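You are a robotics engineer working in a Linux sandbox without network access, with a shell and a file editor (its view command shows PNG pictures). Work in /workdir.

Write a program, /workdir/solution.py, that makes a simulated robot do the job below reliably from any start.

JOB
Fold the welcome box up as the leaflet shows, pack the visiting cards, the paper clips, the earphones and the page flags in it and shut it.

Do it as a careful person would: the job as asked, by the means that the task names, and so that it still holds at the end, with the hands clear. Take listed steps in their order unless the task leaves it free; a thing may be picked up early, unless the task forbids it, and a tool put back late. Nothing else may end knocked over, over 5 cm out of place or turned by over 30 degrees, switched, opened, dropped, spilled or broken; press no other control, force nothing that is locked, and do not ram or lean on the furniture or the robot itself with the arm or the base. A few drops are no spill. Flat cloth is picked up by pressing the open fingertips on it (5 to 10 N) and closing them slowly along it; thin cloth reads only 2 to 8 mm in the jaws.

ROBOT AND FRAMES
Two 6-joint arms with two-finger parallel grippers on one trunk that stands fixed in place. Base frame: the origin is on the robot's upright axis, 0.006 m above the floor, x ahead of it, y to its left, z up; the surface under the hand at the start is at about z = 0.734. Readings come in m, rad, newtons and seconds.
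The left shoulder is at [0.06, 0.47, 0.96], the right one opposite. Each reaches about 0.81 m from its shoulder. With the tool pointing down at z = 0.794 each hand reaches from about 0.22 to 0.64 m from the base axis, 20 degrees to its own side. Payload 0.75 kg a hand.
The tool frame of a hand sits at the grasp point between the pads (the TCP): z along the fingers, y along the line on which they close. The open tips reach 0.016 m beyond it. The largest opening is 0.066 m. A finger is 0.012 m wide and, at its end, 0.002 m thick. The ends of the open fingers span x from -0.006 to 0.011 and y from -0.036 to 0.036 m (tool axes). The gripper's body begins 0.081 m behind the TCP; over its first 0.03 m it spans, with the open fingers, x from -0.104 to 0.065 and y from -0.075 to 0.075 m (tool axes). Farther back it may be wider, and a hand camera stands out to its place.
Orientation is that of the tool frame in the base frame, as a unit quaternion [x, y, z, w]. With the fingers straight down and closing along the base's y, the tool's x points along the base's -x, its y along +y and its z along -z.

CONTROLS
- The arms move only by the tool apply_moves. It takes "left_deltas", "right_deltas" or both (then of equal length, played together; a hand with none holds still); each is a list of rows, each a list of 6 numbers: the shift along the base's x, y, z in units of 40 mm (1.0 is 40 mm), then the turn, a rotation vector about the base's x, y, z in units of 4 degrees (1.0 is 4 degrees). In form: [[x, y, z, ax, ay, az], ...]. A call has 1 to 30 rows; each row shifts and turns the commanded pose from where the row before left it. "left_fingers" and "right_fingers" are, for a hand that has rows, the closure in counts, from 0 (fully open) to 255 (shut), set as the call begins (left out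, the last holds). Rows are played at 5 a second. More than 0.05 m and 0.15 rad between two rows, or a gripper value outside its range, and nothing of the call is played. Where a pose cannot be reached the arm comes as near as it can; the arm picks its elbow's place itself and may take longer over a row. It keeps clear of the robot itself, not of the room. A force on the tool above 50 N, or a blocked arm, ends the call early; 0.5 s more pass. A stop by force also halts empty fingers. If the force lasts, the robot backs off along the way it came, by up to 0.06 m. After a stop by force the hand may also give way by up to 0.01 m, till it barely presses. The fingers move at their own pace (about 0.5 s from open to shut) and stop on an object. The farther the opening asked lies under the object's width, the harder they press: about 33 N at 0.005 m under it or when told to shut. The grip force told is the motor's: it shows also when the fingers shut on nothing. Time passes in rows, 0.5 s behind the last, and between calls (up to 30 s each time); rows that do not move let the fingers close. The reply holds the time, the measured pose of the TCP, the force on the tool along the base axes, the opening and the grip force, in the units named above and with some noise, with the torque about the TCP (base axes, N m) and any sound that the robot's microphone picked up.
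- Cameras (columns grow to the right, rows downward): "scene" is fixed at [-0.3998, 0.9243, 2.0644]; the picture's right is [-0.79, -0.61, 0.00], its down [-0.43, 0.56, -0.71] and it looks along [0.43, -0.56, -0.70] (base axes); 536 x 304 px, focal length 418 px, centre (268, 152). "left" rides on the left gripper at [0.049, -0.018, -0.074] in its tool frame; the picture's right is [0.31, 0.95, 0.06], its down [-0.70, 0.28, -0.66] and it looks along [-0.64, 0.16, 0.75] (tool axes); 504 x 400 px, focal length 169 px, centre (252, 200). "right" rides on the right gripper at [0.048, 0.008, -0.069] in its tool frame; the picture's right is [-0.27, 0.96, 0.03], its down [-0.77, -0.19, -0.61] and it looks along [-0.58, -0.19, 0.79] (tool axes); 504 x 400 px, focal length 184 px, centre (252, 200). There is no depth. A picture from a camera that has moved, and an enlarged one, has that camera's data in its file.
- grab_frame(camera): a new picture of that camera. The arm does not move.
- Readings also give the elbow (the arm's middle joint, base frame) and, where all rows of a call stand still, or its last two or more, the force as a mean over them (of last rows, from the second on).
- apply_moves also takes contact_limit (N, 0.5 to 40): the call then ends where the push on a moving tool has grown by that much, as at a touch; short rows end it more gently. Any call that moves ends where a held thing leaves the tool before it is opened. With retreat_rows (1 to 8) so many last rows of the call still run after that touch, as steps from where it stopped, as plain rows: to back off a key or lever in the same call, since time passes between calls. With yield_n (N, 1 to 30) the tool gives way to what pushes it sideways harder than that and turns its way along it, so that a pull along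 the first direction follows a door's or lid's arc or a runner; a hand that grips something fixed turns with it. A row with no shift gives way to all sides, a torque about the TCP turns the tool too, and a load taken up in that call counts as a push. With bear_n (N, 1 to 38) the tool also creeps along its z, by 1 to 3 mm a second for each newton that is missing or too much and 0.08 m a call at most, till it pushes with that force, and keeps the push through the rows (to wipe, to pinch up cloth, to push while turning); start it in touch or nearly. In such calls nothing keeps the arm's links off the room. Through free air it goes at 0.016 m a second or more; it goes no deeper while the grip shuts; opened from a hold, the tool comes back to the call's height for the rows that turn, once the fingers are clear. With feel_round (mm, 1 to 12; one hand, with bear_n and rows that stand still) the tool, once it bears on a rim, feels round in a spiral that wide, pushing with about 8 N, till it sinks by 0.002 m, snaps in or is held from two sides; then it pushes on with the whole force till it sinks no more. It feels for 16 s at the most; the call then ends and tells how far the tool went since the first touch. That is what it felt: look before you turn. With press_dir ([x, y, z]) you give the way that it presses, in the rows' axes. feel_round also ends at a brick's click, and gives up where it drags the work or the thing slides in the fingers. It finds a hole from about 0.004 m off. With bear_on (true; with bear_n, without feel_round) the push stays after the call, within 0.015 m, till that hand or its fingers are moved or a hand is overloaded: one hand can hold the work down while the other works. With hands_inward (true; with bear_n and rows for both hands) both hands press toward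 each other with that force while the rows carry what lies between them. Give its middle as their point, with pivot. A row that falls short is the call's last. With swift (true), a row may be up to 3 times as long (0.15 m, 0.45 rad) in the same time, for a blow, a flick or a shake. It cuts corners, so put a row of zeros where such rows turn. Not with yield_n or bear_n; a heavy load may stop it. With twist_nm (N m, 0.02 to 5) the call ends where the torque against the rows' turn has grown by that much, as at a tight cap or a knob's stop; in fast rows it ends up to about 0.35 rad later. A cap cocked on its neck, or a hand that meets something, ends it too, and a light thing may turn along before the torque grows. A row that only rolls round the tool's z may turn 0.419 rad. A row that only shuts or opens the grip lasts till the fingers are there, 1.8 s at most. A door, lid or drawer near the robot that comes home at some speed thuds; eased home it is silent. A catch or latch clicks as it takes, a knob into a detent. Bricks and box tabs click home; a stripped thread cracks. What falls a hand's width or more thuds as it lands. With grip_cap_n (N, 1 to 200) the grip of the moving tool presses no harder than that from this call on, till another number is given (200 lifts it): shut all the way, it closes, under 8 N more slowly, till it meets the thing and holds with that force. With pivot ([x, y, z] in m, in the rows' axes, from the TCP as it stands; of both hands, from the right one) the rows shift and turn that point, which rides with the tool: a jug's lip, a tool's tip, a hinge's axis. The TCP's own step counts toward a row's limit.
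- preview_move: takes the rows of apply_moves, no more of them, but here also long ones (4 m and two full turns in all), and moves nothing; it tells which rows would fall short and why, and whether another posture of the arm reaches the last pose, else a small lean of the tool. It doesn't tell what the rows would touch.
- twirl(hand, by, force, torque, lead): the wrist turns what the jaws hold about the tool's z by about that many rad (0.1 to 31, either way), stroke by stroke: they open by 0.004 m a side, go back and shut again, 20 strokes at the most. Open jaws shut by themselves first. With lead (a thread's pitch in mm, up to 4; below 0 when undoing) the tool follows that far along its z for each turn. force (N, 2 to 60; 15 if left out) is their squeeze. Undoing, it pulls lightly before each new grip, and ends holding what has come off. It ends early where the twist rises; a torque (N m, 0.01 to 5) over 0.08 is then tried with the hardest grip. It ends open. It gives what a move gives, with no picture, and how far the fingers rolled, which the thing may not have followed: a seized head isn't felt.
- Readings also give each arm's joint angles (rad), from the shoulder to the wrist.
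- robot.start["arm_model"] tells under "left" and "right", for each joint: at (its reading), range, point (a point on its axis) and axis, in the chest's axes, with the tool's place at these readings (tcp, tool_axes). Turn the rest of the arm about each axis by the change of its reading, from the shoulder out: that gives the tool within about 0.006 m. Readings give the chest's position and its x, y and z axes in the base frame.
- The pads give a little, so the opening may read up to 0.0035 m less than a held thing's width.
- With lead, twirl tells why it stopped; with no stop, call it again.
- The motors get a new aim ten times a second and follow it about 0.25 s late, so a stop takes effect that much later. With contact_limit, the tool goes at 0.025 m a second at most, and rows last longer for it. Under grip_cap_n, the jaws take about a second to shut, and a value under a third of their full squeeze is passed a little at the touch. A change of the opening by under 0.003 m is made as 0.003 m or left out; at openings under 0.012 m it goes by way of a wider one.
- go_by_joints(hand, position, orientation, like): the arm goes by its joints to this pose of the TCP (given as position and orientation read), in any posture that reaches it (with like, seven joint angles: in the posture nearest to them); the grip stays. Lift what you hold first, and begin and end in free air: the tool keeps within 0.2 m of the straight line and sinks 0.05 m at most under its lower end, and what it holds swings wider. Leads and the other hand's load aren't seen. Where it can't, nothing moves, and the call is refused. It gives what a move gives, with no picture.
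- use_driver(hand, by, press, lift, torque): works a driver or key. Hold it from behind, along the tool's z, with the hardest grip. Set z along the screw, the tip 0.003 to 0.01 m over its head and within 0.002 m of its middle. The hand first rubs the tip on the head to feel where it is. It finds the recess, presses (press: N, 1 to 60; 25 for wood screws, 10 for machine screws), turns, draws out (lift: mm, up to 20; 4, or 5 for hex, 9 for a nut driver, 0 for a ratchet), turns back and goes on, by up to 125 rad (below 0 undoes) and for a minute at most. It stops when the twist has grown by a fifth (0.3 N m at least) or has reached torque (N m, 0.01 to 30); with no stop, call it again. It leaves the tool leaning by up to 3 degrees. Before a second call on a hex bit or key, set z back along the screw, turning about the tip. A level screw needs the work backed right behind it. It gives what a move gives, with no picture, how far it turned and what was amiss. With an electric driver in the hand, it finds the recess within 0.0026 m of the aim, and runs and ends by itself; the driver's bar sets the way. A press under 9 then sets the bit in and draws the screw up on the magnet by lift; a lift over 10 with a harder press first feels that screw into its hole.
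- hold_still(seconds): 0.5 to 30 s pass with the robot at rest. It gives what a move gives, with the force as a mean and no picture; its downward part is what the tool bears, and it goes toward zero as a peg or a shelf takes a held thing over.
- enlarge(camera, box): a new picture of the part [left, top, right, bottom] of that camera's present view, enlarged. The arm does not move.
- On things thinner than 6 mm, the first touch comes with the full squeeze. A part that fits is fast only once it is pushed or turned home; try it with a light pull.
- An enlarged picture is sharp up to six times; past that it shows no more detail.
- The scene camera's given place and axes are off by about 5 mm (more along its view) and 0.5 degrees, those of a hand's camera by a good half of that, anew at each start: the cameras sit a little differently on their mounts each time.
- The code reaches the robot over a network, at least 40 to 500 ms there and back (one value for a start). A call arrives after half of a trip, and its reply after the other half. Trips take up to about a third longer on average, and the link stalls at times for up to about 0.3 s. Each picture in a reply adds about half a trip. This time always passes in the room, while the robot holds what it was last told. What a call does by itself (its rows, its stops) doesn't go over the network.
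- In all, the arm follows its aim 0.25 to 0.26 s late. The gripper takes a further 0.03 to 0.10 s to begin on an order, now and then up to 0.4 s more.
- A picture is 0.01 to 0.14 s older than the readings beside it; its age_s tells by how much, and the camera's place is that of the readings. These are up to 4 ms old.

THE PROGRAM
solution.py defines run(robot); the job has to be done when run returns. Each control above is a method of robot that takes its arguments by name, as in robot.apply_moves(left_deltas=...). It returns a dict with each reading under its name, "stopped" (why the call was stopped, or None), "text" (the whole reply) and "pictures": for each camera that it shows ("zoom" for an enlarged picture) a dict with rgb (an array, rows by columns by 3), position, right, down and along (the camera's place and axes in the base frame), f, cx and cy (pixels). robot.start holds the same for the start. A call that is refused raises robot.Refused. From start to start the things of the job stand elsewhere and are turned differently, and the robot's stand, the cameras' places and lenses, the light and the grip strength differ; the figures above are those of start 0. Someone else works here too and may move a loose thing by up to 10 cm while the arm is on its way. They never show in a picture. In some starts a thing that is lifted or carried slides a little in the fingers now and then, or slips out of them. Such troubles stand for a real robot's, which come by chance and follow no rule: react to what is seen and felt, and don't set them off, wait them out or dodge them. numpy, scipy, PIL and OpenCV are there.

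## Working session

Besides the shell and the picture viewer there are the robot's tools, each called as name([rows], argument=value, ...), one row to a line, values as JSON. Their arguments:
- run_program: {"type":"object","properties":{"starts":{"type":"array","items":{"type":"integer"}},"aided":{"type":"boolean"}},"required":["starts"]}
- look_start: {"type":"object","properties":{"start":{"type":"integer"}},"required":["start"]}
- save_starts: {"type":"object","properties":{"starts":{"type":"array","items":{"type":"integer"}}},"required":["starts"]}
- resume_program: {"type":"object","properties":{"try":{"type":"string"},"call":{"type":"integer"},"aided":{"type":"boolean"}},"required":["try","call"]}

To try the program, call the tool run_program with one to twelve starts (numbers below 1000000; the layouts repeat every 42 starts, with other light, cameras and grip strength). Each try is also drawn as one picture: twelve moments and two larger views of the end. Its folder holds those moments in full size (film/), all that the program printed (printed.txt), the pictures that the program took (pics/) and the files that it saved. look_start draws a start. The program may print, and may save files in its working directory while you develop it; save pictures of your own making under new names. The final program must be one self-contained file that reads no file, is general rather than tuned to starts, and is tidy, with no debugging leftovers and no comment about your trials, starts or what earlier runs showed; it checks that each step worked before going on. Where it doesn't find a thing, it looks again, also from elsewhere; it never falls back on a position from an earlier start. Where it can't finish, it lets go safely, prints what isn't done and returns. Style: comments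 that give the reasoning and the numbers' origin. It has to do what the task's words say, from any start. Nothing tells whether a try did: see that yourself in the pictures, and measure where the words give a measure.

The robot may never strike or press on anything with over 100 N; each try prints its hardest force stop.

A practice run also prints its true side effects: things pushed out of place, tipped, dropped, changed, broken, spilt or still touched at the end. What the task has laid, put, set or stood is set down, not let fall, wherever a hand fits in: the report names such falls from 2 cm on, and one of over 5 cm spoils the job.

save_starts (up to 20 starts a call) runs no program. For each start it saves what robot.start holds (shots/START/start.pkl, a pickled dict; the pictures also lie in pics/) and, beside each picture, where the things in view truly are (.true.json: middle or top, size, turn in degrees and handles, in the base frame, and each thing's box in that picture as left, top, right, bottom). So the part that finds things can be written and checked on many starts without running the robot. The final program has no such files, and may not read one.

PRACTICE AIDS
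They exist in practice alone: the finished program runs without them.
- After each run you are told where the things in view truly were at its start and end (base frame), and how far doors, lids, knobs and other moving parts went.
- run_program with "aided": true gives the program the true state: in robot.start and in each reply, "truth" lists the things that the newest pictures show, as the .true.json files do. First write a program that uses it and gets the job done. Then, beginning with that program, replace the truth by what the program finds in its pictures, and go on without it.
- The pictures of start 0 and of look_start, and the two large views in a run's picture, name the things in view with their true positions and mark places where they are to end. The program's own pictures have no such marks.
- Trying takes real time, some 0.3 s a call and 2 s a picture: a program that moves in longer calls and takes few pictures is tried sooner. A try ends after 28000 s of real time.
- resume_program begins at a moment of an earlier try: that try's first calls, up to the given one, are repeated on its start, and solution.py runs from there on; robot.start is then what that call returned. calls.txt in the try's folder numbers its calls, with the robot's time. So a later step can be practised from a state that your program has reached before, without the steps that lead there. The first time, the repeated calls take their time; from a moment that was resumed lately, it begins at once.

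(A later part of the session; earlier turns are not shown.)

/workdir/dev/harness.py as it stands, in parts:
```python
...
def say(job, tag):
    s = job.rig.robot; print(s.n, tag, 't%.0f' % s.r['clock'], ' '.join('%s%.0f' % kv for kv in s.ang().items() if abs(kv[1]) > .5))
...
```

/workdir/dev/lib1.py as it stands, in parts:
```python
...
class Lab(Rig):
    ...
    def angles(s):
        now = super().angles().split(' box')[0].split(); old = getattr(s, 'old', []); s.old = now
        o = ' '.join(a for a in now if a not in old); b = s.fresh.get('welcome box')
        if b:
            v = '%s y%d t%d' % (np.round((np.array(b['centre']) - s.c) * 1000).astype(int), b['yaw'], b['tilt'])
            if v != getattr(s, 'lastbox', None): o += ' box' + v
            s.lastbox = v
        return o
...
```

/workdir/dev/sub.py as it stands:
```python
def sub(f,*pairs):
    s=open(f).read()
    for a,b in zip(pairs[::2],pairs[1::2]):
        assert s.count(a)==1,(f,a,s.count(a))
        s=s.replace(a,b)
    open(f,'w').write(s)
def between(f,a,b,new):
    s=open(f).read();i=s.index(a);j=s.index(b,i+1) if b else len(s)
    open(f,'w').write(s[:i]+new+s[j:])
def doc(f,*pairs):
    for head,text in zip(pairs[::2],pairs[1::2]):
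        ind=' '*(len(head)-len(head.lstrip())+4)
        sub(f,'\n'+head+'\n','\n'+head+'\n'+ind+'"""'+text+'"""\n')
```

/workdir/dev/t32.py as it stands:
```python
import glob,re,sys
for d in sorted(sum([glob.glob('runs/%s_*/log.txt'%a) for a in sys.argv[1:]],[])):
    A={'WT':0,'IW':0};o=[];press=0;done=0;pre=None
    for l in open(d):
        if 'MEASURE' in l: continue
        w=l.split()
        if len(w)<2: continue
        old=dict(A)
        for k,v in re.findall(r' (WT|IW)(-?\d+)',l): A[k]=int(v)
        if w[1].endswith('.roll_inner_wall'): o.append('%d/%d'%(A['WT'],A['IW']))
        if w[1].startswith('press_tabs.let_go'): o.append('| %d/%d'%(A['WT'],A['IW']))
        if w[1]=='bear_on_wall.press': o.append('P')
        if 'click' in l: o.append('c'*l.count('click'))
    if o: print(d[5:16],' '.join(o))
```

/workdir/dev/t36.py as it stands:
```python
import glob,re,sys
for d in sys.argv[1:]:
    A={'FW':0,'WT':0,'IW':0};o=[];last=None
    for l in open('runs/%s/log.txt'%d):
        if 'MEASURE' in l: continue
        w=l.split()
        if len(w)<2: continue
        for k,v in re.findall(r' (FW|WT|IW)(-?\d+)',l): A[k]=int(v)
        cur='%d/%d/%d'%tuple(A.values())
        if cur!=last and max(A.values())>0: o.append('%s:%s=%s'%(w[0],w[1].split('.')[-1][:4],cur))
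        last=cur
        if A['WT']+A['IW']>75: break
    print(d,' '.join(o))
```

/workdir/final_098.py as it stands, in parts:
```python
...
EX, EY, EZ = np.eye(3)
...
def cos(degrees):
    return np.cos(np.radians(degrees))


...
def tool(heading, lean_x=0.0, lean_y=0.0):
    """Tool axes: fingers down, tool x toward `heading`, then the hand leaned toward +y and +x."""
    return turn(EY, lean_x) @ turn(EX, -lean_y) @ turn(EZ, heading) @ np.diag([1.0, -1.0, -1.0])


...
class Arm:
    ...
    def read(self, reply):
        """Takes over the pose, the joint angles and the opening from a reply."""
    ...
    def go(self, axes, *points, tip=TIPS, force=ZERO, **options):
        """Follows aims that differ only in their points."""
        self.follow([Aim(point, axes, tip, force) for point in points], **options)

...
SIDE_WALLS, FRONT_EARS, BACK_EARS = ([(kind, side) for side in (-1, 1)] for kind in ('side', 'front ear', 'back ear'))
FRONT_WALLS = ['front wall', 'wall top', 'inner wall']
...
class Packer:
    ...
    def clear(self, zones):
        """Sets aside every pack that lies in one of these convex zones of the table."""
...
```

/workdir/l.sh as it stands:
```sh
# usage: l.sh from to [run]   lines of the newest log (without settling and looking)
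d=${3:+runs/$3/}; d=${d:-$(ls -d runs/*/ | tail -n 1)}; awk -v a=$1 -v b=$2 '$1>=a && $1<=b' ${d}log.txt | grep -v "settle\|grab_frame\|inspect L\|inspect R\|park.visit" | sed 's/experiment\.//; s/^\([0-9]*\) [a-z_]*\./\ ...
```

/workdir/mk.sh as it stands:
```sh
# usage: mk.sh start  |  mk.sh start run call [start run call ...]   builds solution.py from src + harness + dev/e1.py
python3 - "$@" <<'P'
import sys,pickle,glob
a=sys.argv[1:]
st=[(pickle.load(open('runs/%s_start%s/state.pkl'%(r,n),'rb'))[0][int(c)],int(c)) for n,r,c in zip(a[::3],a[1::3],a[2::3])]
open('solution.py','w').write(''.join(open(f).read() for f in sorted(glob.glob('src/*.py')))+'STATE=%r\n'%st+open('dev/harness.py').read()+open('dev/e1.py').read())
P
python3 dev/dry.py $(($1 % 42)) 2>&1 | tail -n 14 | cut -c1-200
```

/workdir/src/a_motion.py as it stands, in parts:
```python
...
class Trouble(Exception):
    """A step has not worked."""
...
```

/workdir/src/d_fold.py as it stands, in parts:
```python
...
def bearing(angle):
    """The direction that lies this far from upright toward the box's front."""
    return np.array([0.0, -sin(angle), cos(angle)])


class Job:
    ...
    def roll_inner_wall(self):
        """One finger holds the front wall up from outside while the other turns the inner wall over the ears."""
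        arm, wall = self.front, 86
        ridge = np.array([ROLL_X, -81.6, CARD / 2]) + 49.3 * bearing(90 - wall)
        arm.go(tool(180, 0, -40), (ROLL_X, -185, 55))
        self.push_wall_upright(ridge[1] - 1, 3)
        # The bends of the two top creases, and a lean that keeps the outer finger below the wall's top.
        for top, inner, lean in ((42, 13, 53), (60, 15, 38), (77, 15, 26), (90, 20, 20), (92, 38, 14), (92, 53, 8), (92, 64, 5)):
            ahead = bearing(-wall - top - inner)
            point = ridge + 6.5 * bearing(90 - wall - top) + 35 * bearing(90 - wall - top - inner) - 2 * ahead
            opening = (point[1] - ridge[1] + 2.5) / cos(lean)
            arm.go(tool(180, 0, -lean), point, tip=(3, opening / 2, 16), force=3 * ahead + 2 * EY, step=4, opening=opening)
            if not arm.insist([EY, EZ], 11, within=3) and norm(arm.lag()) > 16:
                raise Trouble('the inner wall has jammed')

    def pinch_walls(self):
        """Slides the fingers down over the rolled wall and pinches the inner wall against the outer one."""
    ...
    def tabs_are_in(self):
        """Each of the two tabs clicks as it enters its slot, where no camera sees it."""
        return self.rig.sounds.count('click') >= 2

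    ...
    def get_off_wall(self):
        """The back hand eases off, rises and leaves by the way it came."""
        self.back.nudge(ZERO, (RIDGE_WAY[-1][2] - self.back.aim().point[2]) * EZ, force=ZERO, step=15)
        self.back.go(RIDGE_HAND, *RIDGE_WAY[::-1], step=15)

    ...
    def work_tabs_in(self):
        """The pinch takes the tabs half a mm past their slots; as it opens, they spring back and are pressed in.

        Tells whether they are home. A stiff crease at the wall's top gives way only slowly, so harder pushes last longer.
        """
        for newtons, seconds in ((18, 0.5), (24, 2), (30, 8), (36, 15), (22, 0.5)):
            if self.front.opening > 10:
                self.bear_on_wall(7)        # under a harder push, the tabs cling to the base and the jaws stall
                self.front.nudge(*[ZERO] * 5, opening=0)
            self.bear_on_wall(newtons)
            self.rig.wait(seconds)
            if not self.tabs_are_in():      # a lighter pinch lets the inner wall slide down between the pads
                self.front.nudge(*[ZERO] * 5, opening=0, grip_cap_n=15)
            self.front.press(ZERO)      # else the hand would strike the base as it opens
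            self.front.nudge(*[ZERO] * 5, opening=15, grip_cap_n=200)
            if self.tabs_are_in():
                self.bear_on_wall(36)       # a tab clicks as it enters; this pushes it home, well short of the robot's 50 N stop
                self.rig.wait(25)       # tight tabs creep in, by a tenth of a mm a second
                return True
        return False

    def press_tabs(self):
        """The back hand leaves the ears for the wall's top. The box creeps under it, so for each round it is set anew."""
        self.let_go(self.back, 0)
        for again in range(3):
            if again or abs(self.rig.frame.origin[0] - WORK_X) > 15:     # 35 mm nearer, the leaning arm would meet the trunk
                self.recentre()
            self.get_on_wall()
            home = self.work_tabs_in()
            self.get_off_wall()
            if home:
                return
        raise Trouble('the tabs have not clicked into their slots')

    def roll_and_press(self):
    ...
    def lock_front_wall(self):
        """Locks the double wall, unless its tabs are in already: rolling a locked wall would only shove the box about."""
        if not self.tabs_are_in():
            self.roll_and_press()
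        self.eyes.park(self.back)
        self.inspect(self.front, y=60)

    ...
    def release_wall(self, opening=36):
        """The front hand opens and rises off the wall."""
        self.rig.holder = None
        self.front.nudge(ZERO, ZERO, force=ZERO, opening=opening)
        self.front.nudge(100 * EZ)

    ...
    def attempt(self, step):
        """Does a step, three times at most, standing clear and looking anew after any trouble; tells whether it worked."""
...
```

```bash
cd /workdir
python3 - <<'EOF'
exec(open('dev/sub.py').read())
f='src/d_fold.py'
sub(f,'''        # The bends of the two top creases, and a lean that keeps the outer finger below the wall's top.
        for top, inner, lean in ((42, 13, 53), (60, 15, 38), (77, 15, 26), (90, 20, 20), (92, 38, 14), (92, 53, 8), (92, 64, 5)):
            ahead = bearing(-wall - top - inner)
            point = ridge + 6.5 * bearing(90 - wall - top) + 35 * bearing(90 - wall - top - inner) - 2 * ahead
            opening = (point[1] - ridge[1] + 2.5) / cos(lean)
            arm.go(tool(180, 0, -lean), point, tip=(3, opening / 2, 16), force=3 * ahead + 2 * EY, step=4, opening=opening)
''','''        # The bends of the two top creases, how far beyond them the finger pushes, and a lean that keeps the outer
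        # finger below the wall's top. The creases are 6.5 mm apart, and the one that gives first takes the whole
        # bend. That has to be the outer one, so the finger begins close by, where its lever is 1.5 times as long.
        for top, inner, out, lean in ((24, 12, 20, 68), (30, 15, 11, 66), (50, 18, 13, 54), (68, 18, 19, 37), (80, 16, 27, 27),
                                      (90, 20, 35, 20), (92, 38, 35, 14), (92, 53, 35, 8), (92, 64, 35, 5)):
            ahead = bearing(-wall - top - inner)
            point = ridge + 6.5 * bearing(90 - wall - top) + out * bearing(90 - wall - top - inner) - 2 * ahead
            opening = (point[1] - ridge[1] + 2.5) / cos(lean)
            push = 120 / (6.5 + out)      # a crease resists with about 120 N mm
            arm.go(tool(180, 0, -lean), point, tip=(3, opening / 2, 16), force=push * ahead + 2 * EY, step=4, opening=opening)
''')
EOF
cat > dev/e1.py <<'EOF'
def experiment(job):
    job.angles.update(dict.fromkeys(SIDE_WALLS + FRONT_WALLS + FRONT_EARS, 90)); job.rig.sounds.clear()
    job.roll_inner_wall(); job.pinch_walls(); job.press_tabs(); job.release_wall(); job.lock_front_wall()
EOF
sh l.sh 430 441 083_start89; sh mk.sh 89 083 431 39 089 389 24 085 281 | tail -n 5; sh l.sh 389 390 089_start39; sh l.sh 281 282 085_start24
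```

```text
430 roll_inner_wall R 38,-185,54.5 e0,0,-1 F4,2,-2 
431 push_wall_upright R 35,-139,59.7 e-3,3,-0 f0,2,0 F5,4,-1 w15.9 
432 push_wall_upright R 35,-127,66.6 e-3,3,-0 f0,2,0 F-1,0,-2 w32.9 
433 push_wall_upright R 35,-112,72.3 e-3,3,0 f0,2,0 F6,3,-4 w50.0 FW62 
434 push_wall_upright R 38,-94,77.3 e0,1,1 f0,2,0 F4,3,-4 w50.0 RF89 FW76 
435 push_wall_upright R 36,-84,40.3 e-2,2,1 f0,3,0 F4,5,-4 LF90 RF90 FW90 WT6 IW27 
436 roll_inner_wall R 37,-53,80.6 e-1,2,1 f0,4,-2 F0,3,4 w54.0 WT11 IW39 
437 roll_inner_wall R 37,-45,66.9 e-1,3,-1 f0,3,-3 F2,4,-2 w51.3 WT18 IW56 tab-31.2,70.9 
438 roll_inner_wall R 37,-42,56.9 e-1,2,1 f0,2,-3 F5,6,-4 w48.3 WT19 IW71 tab-29.1,57.1 
439 roll_inner_wall R 37,-42,43.5 e-1,2,0 f0,1,-3 F5,5,-5 w45.6 WT18 IW91 tab-32.1,40.0 
440 roll_inner_wall R 37,-49,31.3 e-1,0,-1 f0,0,-2 F3,2,-4 w37.8 RF89 FW83 WT14 IW117 tab-45.4,28.6 
441 roll_inner_wall R 38,-52,26.7 e0,3,2 f0,0,-2 F6,6,-4 w32.7 RB92 FW86 IW124 tab-48.0,21.9 box-4,-1,0 
dry ok
389 push_wall_upright R 33,-136,59.8 e-5,6,-0 f0,2,0 F5,3,-2 w15.9 
390 push_wall_upright R 34,-126,68.0 e-4,4,1 f0,2,0 F-2,0,-3 w33.1 
281 push_wall_upright R 33,-139,60.6 e-5,3,1 f0,2,0 F4,4,-2 w16.1 LB96 RB94 
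282 push_wall_upright R 33,-127,67.1 e-5,3,0 f0,2,0 F-1,-1,-1 w32.9 
```

resume_program(try="083_start89", call=431, aided=true)

```text
start 89: the program ran to its end; ended at 1075 s after 56 calls; force stops 0; side effects: none; picture: runs/099_start89/film.png
truly, at the start (base frame, m): welcome box middle [0.331, -0.079, 0.738], turned 9.0 degrees; visiting cards middle [0.397, 0.296, 0.746], turned -75.0 degrees; welcome box inside top [0.331, -0.078, 0.739], turned 9.0 degrees; paper clips middle [0.385, 0.443, 0.746], turned 97.0 degrees; earphones middle [0.391, -0.354, 0.748], turned -80.0 degrees; page flags middle [0.495, -0.264, 0.746], turned 5.0 degrees; welcome box front wall middle [0.348, -0.184, 0.738], turned to -0.0 degrees (shut 90.0, open 0.0); welcome box wall top middle [0.352, -0.212, 0.738], turned to -0.0 degrees (shut 90.0, open 0.0); welcome box inner wall middle [0.357, -0.239, 0.738], turned to 0.0 degrees (shut 90.0, open 0.0); welcome box right front ear middle [0.458, -0.168, 0.738], turned to -0.0 degrees (shut 90.0, open 0.0); welcome box left front ear middle [0.238, -0.203, 0.738], turned to -0.0 degrees (shut 90.0, open 0.0); welcome box right side middle [0.441, -0.062, 0.738], turned to 0.0 degrees (shut 90.0, open 0.0); welcome box left side middle [0.221, -0.097, 0.738], turned to -0.0 degrees (shut 90.0, open 0.0); welcome box lid middle [0.298, 0.125, 0.738], turned to 0.0 degrees (shut 90.0, open 0.0); welcome box left lid wing middle [0.198, 0.113, 0.738], turned to 0.0 degrees (shut 90.0, open 0.0); welcome box back wall middle [0.314, 0.026, 0.738], turned to -0.0 degrees (shut 90.0, open 0.0)
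truly, at the end (base frame, m): welcome box middle [0.405, 0.003, 0.738], turned 2.0 degrees; visiting cards middle [0.553, 0.371, 0.746], turned -180.0 degrees; welcome box inside top [0.405, 0.005, 0.739], turned 2.0 degrees; paper clips middle [0.385, 0.443, 0.746], turned 97.0 degrees; earphones middle [0.391, -0.354, 0.748], turned -80.0 degrees; page flags middle [0.493, -0.352, 0.746], turned -90.0 degrees; welcome box wall top middle [0.408, -0.075, 0.787], turned to 95.1 degrees (shut 90.0, open 0.0); welcome box right front ear middle [0.464, -0.074, 0.762], turned to 89.6 degrees (shut 90.0, open 0.0); welcome box inner wall middle [0.408, -0.072, 0.762], turned to 85.0 degrees (shut 90.0, open 0.0); welcome box front wall middle [0.408, -0.079, 0.763], turned to 89.5 degrees (shut 90.0, open 0.0); welcome box right side middle [0.491, 0.005, 0.763], turned to 91.1 degrees (shut 90.0, open 0.0); welcome box left front ear middle [0.351, -0.077, 0.762], turned to 89.6 degrees (shut 90.0, open 0.0); welcome box left side middle [0.32, 0.001, 0.763], turned to 91.5 degrees (shut 90.0, open 0.0); welcome box right back ear middle [0.462, 0.084, 0.762], turned to 86.5 degrees (shut 90.0, open 0.0); welcome box left back ear middle [0.345, 0.081, 0.762], turned to 87.1 degrees (shut 90.0, open 0.0); welcome box back wall middle [0.402, 0.109, 0.738], turned to -0.2 degrees (shut 90.0, open 0.0)
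truly, parts that move: welcome box front wall turns from 90 (shut) to 0 (open) degrees: -0 at the start, -0 to 94.2 on the way, 89.5 at the end; welcome box wall top turns from 90 (shut) to 0 (open) degrees: -0 at the start, -0.7 to 95.1 on the way, 95.1 at the end; welcome box inner wall turns from 90 (shut) to 0 (open) degrees: 0 at the start, -0.6 to 112.1 on the way, 85 at the end; welcome box right front ear turns from 90 (shut) to 0 (open) degrees: -0 at the start, -21.4 to 145.4 on the way, 89.6 at the end; welcome box left front ear turns from 90 (shut) to 0 (open) degrees: -0 at the start, -11.4 to 142.9 on the way, 89.6 at the end; welcome box right side turns from 90 (shut) to 0 (open) degrees: 0 at the start, 0 to 133 on the way, 91.1 at the end; welcome box left side turns from 90 (shut) to 0 (open) degrees: -0 at the start, -0 to 132.6 on the way, 91.5 at the end; welcome box lid turns from 90 (shut) to 0 (open) degrees: 0 at the start, 0 to 0 on the way, -0 at the end
```

```bash
cd /workdir && sh l.sh 437 490 | cut -c1-125; cat $(ls -d runs/*/ | tail -n 1)printed.txt | head
```

```text
437 push_wall_upright R 36,-84,40.2 e-2,2,1 f0,3,0 F5,6,-2 LF90 RF90 FW90 WT6 IW27 
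438 roll_inner_wall R 34,-68,74.4 e-4,6,-0 f0,6,-2 F-2,1,-4 w36.2 RS91 LB97 RB92 WT7 IW28 box-4,0,0 
439 insist R 33,-69,74.0 e-5,5,-1 f0,3,-1 F0,-1,-3 WT6 
440 insist R 37,-75,73.1 e-1,-1,-2 f0,0,-0 F2,0,-3 RS90 FW87 WT5 IW26 
441 roll_inner_wall R 36,-74,65.6 e-2,2,-0 f0,7,-4 F-1,4,2 w27.3 RS91 FW90 WT8 IW28 
442 roll_inner_wall R 36,-69,63.5 e-2,0,1 f0,5,-6 F3,6,-3 w30.5 RS90 RF91 LB98 RB93 FW91 WT15 IW40 
443 roll_inner_wall R 40,-61,61.5 e2,-1,3 f0,3,-5 F1,5,-3 w33.5 RS91 WT25 IW45 
444 insist R 40,-61,61.4 e2,0,3 f0,4,-7 F-2,3,-3 WT26 
445 insist R 40,-60,61.6 e2,1,3 f0,6,-9 F1,6,-4 
446 roll_inner_wall R 39,-50,54.8 e1,2,1 f0,2,-4 F5,6,-6 w40.8 FW90 WT42 IW48 box-4,1,0 
447 roll_inner_wall R 39,-43,44.3 e1,2,1 f0,1,-3 F4,5,-3 w45.9 RF90 WT59 
448 roll_inner_wall R 39,-45,36.9 e1,4,5 f0,0,-2 F5,5,-7 w37.8 WT65 IW55 tab-32.7,28.5 
449 insist R 37,-46,32.7 e-1,3,1 f0,0,-5 F3,1,-4 WT67 IW60 tab-35.7,23.4 
450 insist R 37,-46,32.4 e-1,3,0 f0,-2,-4 F-3,-3,-3 WT68 tab-36.0,23.0 
451 insist R 37,-46,32.3 e-1,3,0 f0,-4,-3 F0,-4,-3 tab-36.2,22.7 
452 roll_inner_wall R 37,-50,27.6 e-1,5,3 f0,0,-2 F7,4,-5 w33.5 WT70 IW66 tab-41.2,16.9 box-4,0,0 
453 insist R 36,-51,26.9 e-2,4,2 f0,-2,-3 F5,2,-5 WT71 IW67 tab-42.2,15.9 
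454 insist R 36,-51,26.0 e-2,4,1 f0,-3,-3 F1,-2,-4 IW68 tab-43.2,15.0 
455 insist R 36,-54,24.2 e-2,1,-1 f0,-5,-2 F1,-3,-2 LB97 RB92 WT72 IW73 tab-46.6,12.3 
456 roll_inner_wall R 36,-57,21.6 e-2,3,1 f0,-1,-1 F7,4,-3 w27.3 IW81 tab-52.7,8.7 
457 insist R 36,-57,21.6 e-2,3,1 f0,-2,-1 F5,4,-3 FW89 IW80 tab-52.4,8.9 
458 insist R 36,-58,21.8 e-2,2,1 f0,-3,-0 F6,3,-2 IW81 tab-53.2,8.5 
459 pinch_walls R 32,-73,8.9 e-6,0,-11 f0,0,-10 F5,4,-4 w23.8 WT73 IW92 tab-62.3,4.8 
460 tilt R 34,-72,5.2 e-4,2,-4 f0,0,-3 F4,3,-2 WT72 IW93 tab-62.8,4.8 
461 tilt R 36,-75,5.1 e-2,1,-0 f0,0,-3 F-4,-5,-8 w8.4 LB99 RB95 FW90 WT68 IW112 tab-75.6,3.3 box-3,3,1 
462 tilt R 36,-75,4.9 e-2,3,-0 f0,0,-3 F-9,-12,2 RB94 box-3,2,1 
463 pinch_walls R 35,-76,4.9 e-1,-1,0 f0,0,-8 F5,6,-10 box-4,2,1 
464 let_go L 0,73,150.7 e1,-1,2 F0,0,4 LB87 RB86 box-4,-1,1 
465 get_on_wall L -77,30,101.5 e-1,0,1 F-3,7,2 w0.0 
466 get_on_wall L -66,-75,75.3 e0,1,1 F3,-8,-2 
467 get_on_wall L -65,-76,67.2 e1,0,1 F-1,2,-3 
471 get_on_wall L -66,-77,53.0 e0,-1,5 F1,-4,-7 WT69 IW111 tab-75.5,3.3 
472 press L -66,-76,52.4 e0,1,-1 f0,-5,-17 F-4,1,-17 tab-75.6,3.2 box-4,-1,1 
473 work_tabs_in WT70 IW110 tab-75.7,3.1 
474 work_tabs_in R 35,-79,3.6 e-1,-1,-1 f0,0,-8 F5,6,-9 w8.4 WT80 IW100 tab-75.6,2.0 click click
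475 press R 35,-79,3.3 e0,0,-0 F-6,-6,6 
476 work_tabs_in R 34,-79,3.6 e-1,-1,0 F3,2,-1 w14.6 WT81 IW98 
477 press L -66,-76,49.4 e0,1,-2 f0,-9,-35 F-2,-3,-32 WT95 IW85 
478 work_tabs_in box-4,-2,1 
479 get_off_wall L -67,-78,75.5 e-1,-2,2 F0,0,4 box-5,-2,1 
480 get_off_wall L -74,30,101.6 e2,0,2 F-3,6,2 
481 release_wall R 34,-79,3.6 e-1,0,0 F2,1,-0 w35.4 
482 release_wall R 36,-78,102.0 e1,1,-2 F0,-1,4 
487 TRACK True err 5,0,0.2 at 410,3,2 t1074
```

```bash
cd /workdir && python3 - <<'EOF'
exec(open('dev/sub.py').read())
f='src/d_fold.py'
sub(f,'''(50, 18, 13, 54), (68, 18, 19, 37), (80, 16, 27, 27),''','''(50, 18, 12, 54), (70, 20, 15, 38), (82, 18, 24, 25),''',
'''        Tells whether they are home. A stiff crease at the wall's top gives way only slowly, so harder pushes last longer.
        """
        for newtons, seconds in ((18, 0.5), (24, 2), (30, 8), (36, 15), (22, 0.5)):
''','''        Tells whether the first push did it. A stiff crease gives way only slowly, so the harder pushes last longer.
        """
        for again, (newtons, seconds) in enumerate(((18, 0.5), (24, 2), (30, 8), (36, 15), (22, 0.5))):
''','''                return True
        return False

    def press_tabs(self):
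        """The back hand leaves the ears for the wall's top. The box creeps under it, so for each round it is set anew."""
''','''                return not again
        return False

    def press_tabs(self):
        """The back hand leaves the ears and presses the tabs home.

        Over several pushes it creeps toward the wall's outer edge, where it has no lever: then it is set anew for another round.
        """
''','''            home = self.work_tabs_in()
            self.get_off_wall()
            if home:
                return
        raise Trouble('the tabs have not clicked into their slots')
''','''            at_once = self.work_tabs_in()
            self.get_off_wall()
            if at_once:
                break
        if not self.tabs_are_in():
            raise Trouble('the tabs have not clicked into their slots')
''')
EOF
cat > dev/e_wall.py <<'EOF'
def experiment(job):
    for step in (job.look, job.make_room, job.drag, job.fold_sides, job.fold_ears, job.raise_front_wall, job.lock_front_wall):
        if not job.attempt(step): break
    say(job,'end')
EOF
cp dev/e_wall.py dev/e1.py; sh mk.sh 16 | tail -n 4
```

```text
WARN 108 fold_sides.fold hands 8 table 15 platform 95 [-64, 55, 32] [0, -52, 3]
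```

run_program(starts=[117,39,0,11,23,122], aided=true)

```text
start 117: the program ran to its end; ended at 1062 s after 434 calls; force stops 0; side effects: none; picture: runs/100_start117/film.png
truly, at the start (base frame, m): welcome box middle [0.332, -0.106, 0.738], turned 1.0 degrees; visiting cards middle [0.407, 0.25, 0.747], turned -48.0 degrees; welcome box inside top [0.332, -0.104, 0.74], turned 1.0 degrees; paper clips middle [0.498, 0.206, 0.747], turned -174.0 degrees; earphones middle [0.352, -0.45, 0.748], turned 109.0 degrees; page flags middle [0.48, -0.445, 0.746], turned -113.0 degrees; welcome box inner wall middle [0.335, -0.267, 0.738], turned to 0.0 degrees (shut 90.0, open 0.0); welcome box wall top middle [0.335, -0.24, 0.738], turned to -0.0 degrees (shut 90.0, open 0.0); welcome box right front ear middle [0.445, -0.211, 0.738], turned to -0.0 degrees (shut 90.0, open 0.0); welcome box back wall middle [0.33, 0.001, 0.738], turned to -0.0 degrees (shut 90.0, open 0.0); welcome box lid middle [0.329, 0.102, 0.738], turned to 0.0 degrees (shut 90.0, open 0.0); welcome box front wall middle [0.334, -0.212, 0.738], turned to -0.0 degrees (shut 90.0, open 0.0); welcome box right lid wing middle [0.429, 0.107, 0.738], turned to 0.0 degrees (shut 90.0, open 0.0); welcome box right back ear middle [0.441, 0.002, 0.738], turned to 0.0 degrees (shut 90.0, open 0.0); welcome box left lid wing middle [0.228, 0.103, 0.738], turned to 0.0 degrees (shut 90.0, open 0.0); welcome box left back ear middle [0.22, -0.002, 0.738], turned to 0.0 degrees (shut 90.0, open 0.0)
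truly, at the end (base frame, m): welcome box middle [0.41, 0.005, 0.738], turned 2.0 degrees; visiting cards middle [0.584, 0.335, 0.747], turned 0.0 degrees; welcome box inside top [0.41, 0.006, 0.74], turned 2.0 degrees; paper clips middle [0.602, 0.437, 0.747], turned -90.0 degrees; page flags middle [0.48, -0.445, 0.746], turned -113.0 degrees; welcome box wall top middle [0.413, -0.074, 0.787], turned to 94.1 degrees (shut 90.0, open 0.0); welcome box right front ear middle [0.471, -0.071, 0.763], turned to 89.6 degrees (shut 90.0, open 0.0); welcome box inner wall middle [0.413, -0.07, 0.763], turned to 85.1 degrees (shut 90.0, open 0.0); welcome box front wall middle [0.414, -0.077, 0.763], turned to 89.5 degrees (shut 90.0, open 0.0); welcome box right side middle [0.497, 0.008, 0.763], turned to 89.8 degrees (shut 90.0, open 0.0); welcome box left front ear middle [0.356, -0.076, 0.763], turned to 89.6 degrees (shut 90.0, open 0.0); welcome box left side middle [0.324, 0.001, 0.763], turned to 89.8 degrees (shut 90.0, open 0.0); fuse carrier middle [0.372, 0.423, 0.758], turned -60.0 degrees; welcome box right back ear middle [0.466, 0.087, 0.763], turned to 86.8 degrees (shut 90.0, open 0.0); fuse block middle [0.372, 0.423, 0.747], turned -60.0 degrees; welcome box left back ear middle [0.348, 0.082, 0.763], turned to 86.7 degrees (shut 90.0, open 0.0)
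truly, parts that move: welcome box inner wall turns from 90 (shut) to 0 (open) degrees: 0 at the start, -1.4 to 110.5 on the way, 85.1 at the end; welcome box wall top turns from 90 (shut) to 0 (open) degrees: -0 at the start, -0 to 94.1 on the way, 94.1 at the end; welcome box right front ear turns from 90 (shut) to 0 (open) degrees: -0 at the start, -20.3 to 146 on the way, 89.6 at the end; welcome box back wall turns from 90 (shut) to 0 (open) degrees: -0 at the start, -0.1 to 0.7 on the way, -0 at the end; welcome box lid turns from 90 (shut) to 0 (open) degrees: 0 at the start, 0 to 0 on the way, -0 at the end; welcome box front wall turns from 90 (shut) to 0 (open) degrees: -0 at the start, -0 to 94.2 on the way, 89.5 at the end; welcome box right lid wing turns from 90 (shut) to 0 (open) degrees: 0 at the start, 0 to 0.1 on the way, 0.1 at the end; welcome box right back ear turns from 90 (shut) to 0 (open) degrees: 0 at the start, 0 to 145.4 on the way, 86.8 at the end
434 end t1061 LS90 RS90 LF90 RF90 LB87 RB87 FW90 WT94 IW85

start 39: the program ran to its end; ended at 910 s after 431 calls; force stops 0; side effects: none; picture: runs/100_start39/film.png
truly, at the start (base frame, m): welcome box middle [0.437, -0.122, 0.744], turned -2.0 degrees; visiting cards middle [0.325, 0.335, 0.752], turned -10.0 degrees; welcome box inside top [0.437, -0.12, 0.746], turned -2.0 degrees; paper clips middle [0.584, -0.443, 0.753], turned 171.0 degrees; earphones middle [0.473, -0.394, 0.754], turned -44.0 degrees; page flags middle [0.377, 0.235, 0.752], turned 0.0 degrees; welcome box left front ear middle [0.322, -0.225, 0.744], turned to -0.0 degrees (shut 90.0, open 0.0); welcome box left lid wing middle [0.343, 0.092, 0.744], turned to 0.0 degrees (shut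 90.0, open 0.0); welcome box front wall middle [0.433, -0.228, 0.744], turned to -0.0 degrees (shut 90.0, open 0.0); welcome box wall top middle [0.432, -0.256, 0.744], turned to -0.0 degrees (shut 90.0, open 0.0); welcome box inner wall middle [0.431, -0.283, 0.744], turned to 0.0 degrees (shut 90.0, open 0.0); welcome box left side middle [0.326, -0.118, 0.744], turned to 0.0 degrees (shut 90.0, open 0.0); welcome box left back ear middle [0.329, -0.012, 0.744], turned to 0.0 degrees (shut 90.0, open 0.0); welcome box lid middle [0.444, 0.086, 0.744], turned to 0.0 degrees (shut 90.0, open 0.0); welcome box lid flap middle [0.447, 0.182, 0.744], turned to 0.0 degrees (shut 90.0, open 0.0); welcome box back wall middle [0.44, -0.015, 0.744], turned to -0.0 degrees (shut 90.0, open 0.0)
truly, at the end (base frame, m): welcome box middle [0.401, 0.013, 0.744], turned 4.0 degrees; visiting cards middle [0.45, 0.417, 0.752], turned 1.0 degrees; welcome box inside top [0.401, 0.015, 0.746], turned 4.0 degrees; paper clips middle [0.584, -0.443, 0.753], turned 171.0 degrees; earphones middle [0.473, -0.394, 0.754], turned -44.0 degrees; page flags middle [0.549, 0.338, 0.752], turned -89.0 degrees; welcome box wall top middle [0.407, -0.065, 0.793], turned to 95.0 degrees (shut 90.0, open 0.0); welcome box right front ear middle [0.464, -0.061, 0.769], turned to 89.6 degrees (shut 90.0, open 0.0); welcome box inner wall middle [0.407, -0.061, 0.768], turned to 84.1 degrees (shut 90.0, open 0.0); welcome box front wall middle [0.407, -0.068, 0.769], turned to 89.5 degrees (shut 90.0, open 0.0); welcome box right side middle [0.488, 0.02, 0.769], turned to 89.8 degrees (shut 90.0, open 0.0); welcome box left front ear middle [0.35, -0.069, 0.768], turned to 89.6 degrees (shut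 90.0, open 0.0); welcome box left side middle [0.315, 0.007, 0.769], turned to 91.0 degrees (shut 90.0, open 0.0); welcome box right back ear middle [0.454, 0.097, 0.769], turned to 85.9 degrees (shut 90.0, open 0.0); welcome box left back ear middle [0.337, 0.089, 0.768], turned to 86.2 degrees (shut 90.0, open 0.0); fuse block middle [0.337, 0.488, 0.753], turned -95.0 degrees
truly, parts that move: welcome box left front ear turns from 90 (shut) to 0 (open) degrees: -0 at the start, -11.1 to 146.3 on the way, 89.6 at the end; welcome box left lid wing turns from 90 (shut) to 0 (open) degrees: 0 at the start, 0 to 0 on the way, 0 at the end; welcome box front wall turns from 90 (shut) to 0 (open) degrees: -0 at the start, -0 to 94.2 on the way, 89.5 at the end; welcome box wall top turns from 90 (shut) to 0 (open) degrees: -0 at the start, -0 to 97.7 on the way, 95 at the end; welcome box inner wall turns from 90 (shut) to 0 (open) degrees: 0 at the start, 0 to 110.2 on the way, 84.1 at the end; welcome box left side turns from 90 (shut) to 0 (open) degrees: 0 at the start, 0 to 131.5 on the way, 91 at the end; welcome box left back ear turns from 90 (shut) to 0 (open) degrees: 0 at the start, 0 to 144.6 on the way, 86.2 at the end; welcome box lid turns from 90 (shut) to 0 (open) degrees: 0 at the start, 0 to 0 on the way, 0 at the end
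431 end t909 LS91 RS90 LF90 RF90 LB86 RB86 FW90 WT95 IW84

start 0: the program ran to its end; ended at 1103 s after 481 calls; force stops 0; side effects: none; picture: runs/100_start0/film.png
truly, at the start (base frame, m): welcome box middle [0.337, -0.112, 0.735], turned -9.0 degrees; visiting cards middle [0.523, 0.282, 0.744], turned 97.0 degrees; welcome box inside top [0.337, -0.11, 0.736], turned -9.0 degrees; paper clips middle [0.379, 0.316, 0.743], turned -16.0 degrees; earphones middle [0.54, -0.362, 0.744], turned 134.0 degrees; page flags middle [0.365, -0.359, 0.743], turned -128.0 degrees; welcome box lid middle [0.371, 0.093, 0.735], turned to 0.0 degrees (shut 90.0, open 0.0); welcome box left lid wing middle [0.272, 0.112, 0.735], turned to 0.0 degrees (shut 90.0, open 0.0); welcome box lid flap middle [0.387, 0.188, 0.735], turned to 0.0 degrees (shut 90.0, open 0.0); welcome box back wall middle [0.354, -0.007, 0.735], turned to -0.0 degrees (shut 90.0, open 0.0); welcome box left back ear middle [0.245, 0.011, 0.735], turned to 0.0 degrees (shut 90.0, open 0.0); welcome box right lid wing middle [0.471, 0.079, 0.735], turned to 0.0 degrees (shut 90.0, open 0.0); welcome box right back ear middle [0.464, -0.026, 0.735], turned to 0.0 degrees (shut 90.0, open 0.0); welcome box left side middle [0.227, -0.093, 0.735], turned to -0.0 degrees (shut 90.0, open 0.0); welcome box right front ear middle [0.429, -0.236, 0.735], turned to -0.0 degrees (shut 90.0, open 0.0); welcome box inner wall middle [0.31, -0.271, 0.735], turned to 0.0 degrees (shut 90.0, open 0.0)
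truly, at the end (base frame, m): welcome box middle [0.402, 0.001, 0.735], turned 1.0 degrees; visiting cards middle [0.495, 0.415, 0.744], turned 0.0 degrees; welcome box inside top [0.402, 0.002, 0.737], turned 1.0 degrees; paper clips middle [0.602, 0.296, 0.743], turned -180.0 degrees; earphones middle [0.54, -0.362, 0.744], turned 134.0 degrees; page flags middle [0.444, -0.426, 0.743], turned -90.0 degrees; welcome box wall top middle [0.403, -0.078, 0.784], turned to 93.6 degrees (shut 90.0, open 0.0); welcome box right front ear middle [0.461, -0.077, 0.76], turned to 89.6 degrees (shut 90.0, open 0.0); welcome box inner wall middle [0.403, -0.074, 0.759], turned to 85.6 degrees (shut 90.0, open 0.0); welcome box front wall middle [0.403, -0.081, 0.76], turned to 89.4 degrees (shut 90.0, open 0.0); welcome box right side middle [0.488, 0.002, 0.76], turned to 89.8 degrees (shut 90.0, open 0.0); welcome box left side middle [0.315, -0.001, 0.76], turned to 89.8 degrees (shut 90.0, open 0.0); welcome box right back ear middle [0.459, 0.083, 0.76], turned to 83.9 degrees (shut 90.0, open 0.0); welcome box left back ear middle [0.341, 0.08, 0.76], turned to 85.7 degrees (shut 90.0, open 0.0); fuse block middle [0.35, 0.465, 0.743], turned -39.0 degrees; welcome box back wall middle [0.4, 0.107, 0.735], turned to -0.0 degrees (shut 90.0, open 0.0)
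truly, parts that move: welcome box lid turns from 90 (shut) to 0 (open) degrees: 0 at the start, -0.1 to 0 on the way, -0 at the end; welcome box left lid wing turns from 90 (shut) to 0 (open) degrees: 0 at the start, 0 to 0 on the way, 0 at the end; welcome box lid flap turns from 90 (shut) to 0 (open) degrees: 0 at the start, 0 to 0 on the way, 0 at the end; welcome box back wall turns from 90 (shut) to 0 (open) degrees: -0 at the start, -1 to 0.4 on the way, -0 at the end; welcome box left back ear turns from 90 (shut) to 0 (open) degrees: 0 at the start, 0 to 145.1 on the way, 85.7 at the end; welcome box right lid wing turns from 90 (shut) to 0 (open) degrees: 0 at the start, 0 to 0.3 on the way, 0.3 at the end; welcome box right back ear turns from 90 (shut) to 0 (open) degrees: 0 at the start, 0 to 143.3 on the way, 83.9 at the end; welcome box left side turns from 90 (shut) to 0 (open) degrees: -0 at the start, -0 to 131.8 on the way, 89.8 at the end
481 end t1102 LS90 RS90 LF90 RF90 LB86 RB84 FW89 WT94 IW86

start 11: the program ran to its end; ended at 767 s after 360 calls; force stops 0; side effects: none; picture: runs/100_start11/film.png
truly, at the start (base frame, m): welcome box middle [0.458, -0.044, 0.746], turned 17.0 degrees; visiting cards middle [0.626, -0.353, 0.755], turned -135.0 degrees; welcome box inside top [0.457, -0.043, 0.748], turned 17.0 degrees; paper clips middle [0.492, -0.399, 0.755], turned -81.0 degrees; earphones middle [0.604, 0.266, 0.756], turned -107.0 degrees; page flags middle [0.545, 0.406, 0.754], turned 123.0 degrees; welcome box left lid wing middle [0.299, 0.127, 0.746], turned to 0.0 degrees (shut 90.0, open 0.0); welcome box lid middle [0.396, 0.154, 0.746], turned to -0.0 degrees (shut 90.0, open 0.0); welcome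 box left back ear middle [0.321, 0.024, 0.746], turned to 0.0 degrees (shut 90.0, open 0.0); welcome box back wall middle [0.426, 0.057, 0.746], turned to -0.0 degrees (shut 90.0, open 0.0); welcome box lid flap middle [0.368, 0.246, 0.746], turned to 0.0 degrees (shut 90.0, open 0.0); welcome box left front ear middle [0.384, -0.18, 0.746], turned to -0.0 degrees (shut 90.0, open 0.0); welcome box right lid wing middle [0.492, 0.187, 0.746], turned to 0.0 degrees (shut 90.0, open 0.0); welcome box left side middle [0.352, -0.077, 0.746], turned to -0.0 degrees (shut 90.0, open 0.0); welcome box wall top middle [0.498, -0.172, 0.746], turned to -0.0 degrees (shut 90.0, open 0.0); welcome box front wall middle [0.489, -0.146, 0.746], turned to -0.0 degrees (shut 90.0, open 0.0)
truly, at the end (base frame, m): welcome box middle [0.407, -0.005, 0.746], turned 1.0 degrees; visiting cards middle [0.626, -0.353, 0.755], turned -135.0 degrees; welcome box inside top [0.407, -0.003, 0.748], turned 1.0 degrees; paper clips middle [0.492, -0.399, 0.755], turned -81.0 degrees; earphones middle [0.604, 0.266, 0.756], turned -107.0 degrees; page flags middle [0.545, 0.406, 0.754], turned 123.0 degrees; welcome box wall top middle [0.408, -0.083, 0.795], turned to 94.4 degrees (shut 90.0, open 0.0); welcome box right front ear middle [0.466, -0.083, 0.771], turned to 89.6 degrees (shut 90.0, open 0.0); welcome box inner wall middle [0.408, -0.08, 0.771], turned to 84.8 degrees (shut 90.0, open 0.0); welcome box front wall middle [0.408, -0.087, 0.771], turned to 89.5 degrees (shut 90.0, open 0.0); welcome box right side middle [0.494, -0.004, 0.771], turned to 89.8 degrees (shut 90.0, open 0.0); welcome box left front ear middle [0.351, -0.084, 0.771], turned to 89.6 degrees (shut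 90.0, open 0.0); welcome box left side middle [0.321, -0.006, 0.771], turned to 89.8 degrees (shut 90.0, open 0.0); welcome box right back ear middle [0.465, 0.075, 0.771], turned to 87.4 degrees (shut 90.0, open 0.0); welcome box left back ear middle [0.347, 0.074, 0.771], turned to 85.7 degrees (shut 90.0, open 0.0); welcome box back wall middle [0.406, 0.101, 0.746], turned to -0.0 degrees (shut 90.0, open 0.0)
truly, parts that move: welcome box left lid wing turns from 90 (shut) to 0 (open) degrees: 0 at the start, 0 to 0 on the way, 0 at the end; welcome box lid turns from 90 (shut) to 0 (open) degrees: -0 at the start, -0.1 to -0 on the way, -0 at the end; welcome box left back ear turns from 90 (shut) to 0 (open) degrees: 0 at the start, -2 to 143.7 on the way, 85.7 at the end; welcome box back wall turns from 90 (shut) to 0 (open) degrees: -0 at the start, -1.2 to 0.5 on the way, -0 at the end; welcome box lid flap turns from 90 (shut) to 0 (open) degrees: 0 at the start, 0 to 0 on the way, 0 at the end; welcome box left front ear turns from 90 (shut) to 0 (open) degrees: -0 at the start, -28.5 to 145.6 on the way, 89.6 at the end; welcome box right lid wing turns from 90 (shut) to 0 (open) degrees: 0 at the start, 0 to 0.1 on the way, 0.1 at the end; welcome box left side turns from 90 (shut) to 0 (open) degrees: -0 at the start, -2.1 to 135.4 on the way, 89.8 at the end
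360 end t767 LS90 RS90 LF90 RF90 LB86 RB87 FW90 WT94 IW85

start 23: the program ran to its end; ended at 839 s after 389 calls; force stops 0; side effects: none; picture: runs/100_start23/film.png
truly, at the start (base frame, m): welcome box middle [0.406, -0.042, 0.748], turned 2.0 degrees; visiting cards middle [0.443, 0.326, 0.756], turned 168.0 degrees; welcome box inside top [0.406, -0.04, 0.749], turned 2.0 degrees; paper clips middle [0.439, -0.349, 0.756], turned 5.0 degrees; earphones middle [0.422, 0.426, 0.757], turned -121.0 degrees; page flags middle [0.597, -0.361, 0.756], turned 162.0 degrees; welcome box front wall middle [0.41, -0.148, 0.748], turned to -0.0 degrees (shut 90.0, open 0.0); welcome box wall top middle [0.411, -0.176, 0.748], turned to -0.0 degrees (shut 90.0, open 0.0); welcome box inner wall middle [0.412, -0.204, 0.748], turned to 0.0 degrees (shut 90.0, open 0.0); welcome box left front ear middle [0.299, -0.154, 0.748], turned to -0.0 degrees (shut 90.0, open 0.0); welcome box right front ear middle [0.521, -0.145, 0.748], turned to -0.0 degrees (shut 90.0, open 0.0); welcome box left side middle [0.295, -0.046, 0.748], turned to 0.0 degrees (shut 90.0, open 0.0); welcome box right side middle [0.517, -0.038, 0.748], turned to 0.0 degrees (shut 90.0, open 0.0); welcome box left lid wing middle [0.297, 0.164, 0.748], turned to 0.0 degrees (shut 90.0, open 0.0); welcome box left back ear middle [0.291, 0.059, 0.748], turned to 0.0 degrees (shut 90.0, open 0.0); welcome box lid middle [0.398, 0.165, 0.748], turned to 0.0 degrees (shut 90.0, open 0.0)
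truly, at the end (base frame, m): welcome box middle [0.403, 0.008, 0.748], turned 4.0 degrees; visiting cards middle [0.521, 0.429, 0.756], turned -89.0 degrees; welcome box inside top [0.403, 0.01, 0.75], turned 4.0 degrees; paper clips middle [0.439, -0.349, 0.756], turned 5.0 degrees; earphones middle [0.422, 0.426, 0.757], turned -121.0 degrees; page flags middle [0.597, -0.361, 0.756], turned 162.0 degrees; welcome box wall top middle [0.409, -0.07, 0.797], turned to 93.7 degrees (shut 90.0, open 0.0); welcome box right front ear middle [0.466, -0.066, 0.772], turned to 89.6 degrees (shut 90.0, open 0.0); welcome box inner wall middle [0.409, -0.066, 0.772], turned to 85.5 degrees (shut 90.0, open 0.0); welcome box front wall middle [0.41, -0.073, 0.773], turned to 89.5 degrees (shut 90.0, open 0.0); welcome box right side middle [0.489, 0.015, 0.773], turned to 90.8 degrees (shut 90.0, open 0.0); welcome box left front ear middle [0.353, -0.074, 0.772], turned to 89.6 degrees (shut 90.0, open 0.0); welcome box left side middle [0.317, 0.002, 0.773], turned to 90.6 degrees (shut 90.0, open 0.0); welcome box right back ear middle [0.456, 0.092, 0.772], turned to 87.0 degrees (shut 90.0, open 0.0); welcome box left back ear middle [0.339, 0.084, 0.772], turned to 85.4 degrees (shut 90.0, open 0.0); welcome box lid flap middle [0.381, 0.311, 0.748], turned to 0.0 degrees (shut 90.0, open 0.0)
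truly, parts that move: welcome box front wall turns from 90 (shut) to 0 (open) degrees: -0 at the start, -0 to 95.7 on the way, 89.5 at the end; welcome box wall top turns from 90 (shut) to 0 (open) degrees: -0 at the start, -0 to 99.3 on the way, 93.7 at the end; welcome box inner wall turns from 90 (shut) to 0 (open) degrees: 0 at the start, 0 to 116 on the way, 85.5 at the end; welcome box left front ear turns from 90 (shut) to 0 (open) degrees: -0 at the start, -10.9 to 145.2 on the way, 89.6 at the end; welcome box right front ear turns from 90 (shut) to 0 (open) degrees: -0 at the start, -11.7 to 146.4 on the way, 89.6 at the end; welcome box left side turns from 90 (shut) to 0 (open) degrees: 0 at the start, 0 to 130.7 on the way, 90.6 at the end; welcome box right side turns from 90 (shut) to 0 (open) degrees: 0 at the start, 0 to 131.8 on the way, 90.8 at the end; welcome box left lid wing turns from 90 (shut) to 0 (open) degrees: 0 at the start, 0 to 0 on the way, 0 at the end
389 end t838 LS91 RS91 LF90 RF90 LB85 RB87 FW90 WT94 IW86

start 122: the program ran to its end; ended at 958 s after 470 calls; force stops 0; side effects: none; picture: runs/100_start122/film.png
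truly, at the start (base frame, m): welcome box middle [0.457, -0.136, 0.748], turned -9.0 degrees; visiting cards middle [0.631, 0.281, 0.757], turned 67.0 degrees; welcome box inside top [0.457, -0.135, 0.75], turned -9.0 degrees; paper clips middle [0.446, 0.353, 0.757], turned -49.0 degrees; earphones middle [0.277, -0.365, 0.757], turned 170.0 degrees; page flags middle [0.497, -0.53, 0.755], turned 146.0 degrees; welcome box left lid wing middle [0.39, 0.087, 0.748], turned to 0.0 degrees (shut 90.0, open 0.0); welcome box left back ear middle [0.364, -0.015, 0.748], turned to 0.0 degrees (shut 90.0, open 0.0); welcome box lid middle [0.489, 0.068, 0.748], turned to 0.0 degrees (shut 90.0, open 0.0); welcome box back wall middle [0.473, -0.031, 0.748], turned to -0.0 degrees (shut 90.0, open 0.0); welcome box lid flap middle [0.504, 0.164, 0.748], turned to 0.0 degrees (shut 90.0, open 0.0); welcome box left side middle [0.347, -0.119, 0.748], turned to 0.0 degrees (shut 90.0, open 0.0); welcome box left front ear middle [0.33, -0.225, 0.748], turned to -0.0 degrees (shut 90.0, open 0.0); welcome box right lid wing middle [0.589, 0.056, 0.748], turned to 0.0 degrees (shut 90.0, open 0.0); welcome box right back ear middle [0.583, -0.049, 0.748], turned to 0.0 degrees (shut 90.0, open 0.0); welcome box front wall middle [0.44, -0.241, 0.748], turned to -0.0 degrees (shut 90.0, open 0.0)
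truly, at the end (base frame, m): welcome box middle [0.394, 0.019, 0.748], turned -2.0 degrees; visiting cards middle [0.631, 0.281, 0.757], turned 67.0 degrees; welcome box inside top [0.394, 0.021, 0.75], turned -2.0 degrees; paper clips middle [0.503, 0.426, 0.757], turned 90.0 degrees; earphones middle [0.277, -0.365, 0.757], turned 170.0 degrees; page flags middle [0.497, -0.53, 0.755], turned 146.0 degrees; welcome box wall top middle [0.392, -0.06, 0.797], turned to 93.3 degrees (shut 90.0, open 0.0); welcome box right front ear middle [0.449, -0.062, 0.773], turned to 89.6 degrees (shut 90.0, open 0.0); welcome box inner wall middle [0.392, -0.056, 0.773], turned to 85.8 degrees (shut 90.0, open 0.0); welcome box front wall middle [0.391, -0.063, 0.773], turned to 89.4 degrees (shut 90.0, open 0.0); welcome box right side middle [0.481, 0.016, 0.773], turned to 89.8 degrees (shut 90.0, open 0.0); welcome box left side middle [0.308, 0.022, 0.773], turned to 89.8 degrees (shut 90.0, open 0.0); fuse carrier middle [0.399, 0.435, 0.768], turned -52.0 degrees; welcome box right back ear middle [0.457, 0.102, 0.773], turned to 75.5 degrees (shut 90.0, open 0.0); fuse block middle [0.399, 0.435, 0.757], turned -52.0 degrees; welcome box left back ear middle [0.338, 0.104, 0.773], turned to 80.2 degrees (shut 90.0, open 0.0)
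truly, parts that move: welcome box left lid wing turns from 90 (shut) to 0 (open) degrees: 0 at the start, 0 to 0 on the way, 0 at the end; welcome box left back ear turns from 90 (shut) to 0 (open) degrees: 0 at the start, 0 to 146.5 on the way, 80.2 at the end; welcome box lid turns from 90 (shut) to 0 (open) degrees: 0 at the start, -0.3 to 0 on the way, -0.3 at the end; welcome box back wall turns from 90 (shut) to 0 (open) degrees: -0 at the start, -0.5 to 1.8 on the way, -0 at the end; welcome box lid flap turns from 90 (shut) to 0 (open) degrees: 0 at the start, 0 to 0 on the way, 0 at the end; welcome box left side turns from 90 (shut) to 0 (open) degrees: 0 at the start, 0 to 129.5 on the way, 89.8 at the end; welcome box left front ear turns from 90 (shut) to 0 (open) degrees: -0 at the start, -13.5 to 144 on the way, 89.6 at the end; welcome box right lid wing turns from 90 (shut) to 0 (open) degrees: 0 at the start, 0 to 0 on the way, 0 at the end
Trouble: the inner wall has jammed
470 end t958 LS90 RS90 LF90 RF90 LB80 RB76 FW89 WT93 IW86
```

```bash
cd /workdir && python3 dev/t32.py 100; grep -h "TROUBLE\|STOP" runs/100_*/log.txt | cut -c1-170
```

```text
100_start0/ 30/1 30/1 36/2 48/4 68/7 89/7 94/10 98/19 98/37 98/47 | 70/110 P cc P
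100_start11 28/1 30/2 33/2 47/4 63/7 70/23 72/33 75/48 81/55 86/65 | 71/109 P cc P
100_start11 28/2 30/2 36/2 44/4 59/6 70/15 73/26 75/46 81/56 85/62 | 70/110 P cc P
100_start12 22/1 28/3 31/3 36/3 48/6 68/8 72/13 42/6 42/6 42/6 54/7 65/9 71/15 74/19 93/24 99/31 98/58 | 66/114 P cc P
100_start23 21/4 25/4 29/4 38/7 52/9 67/10 72/15 75/26 99/31 99/57 | 68/112 P cc P
100_start39 19/7 24/9 27/9 33/10 42/12 68/16 74/27 87/35 98/41 98/57 | 72/109 P cc P
366 TROUBLE Trouble('the inner wall has jammed')
```

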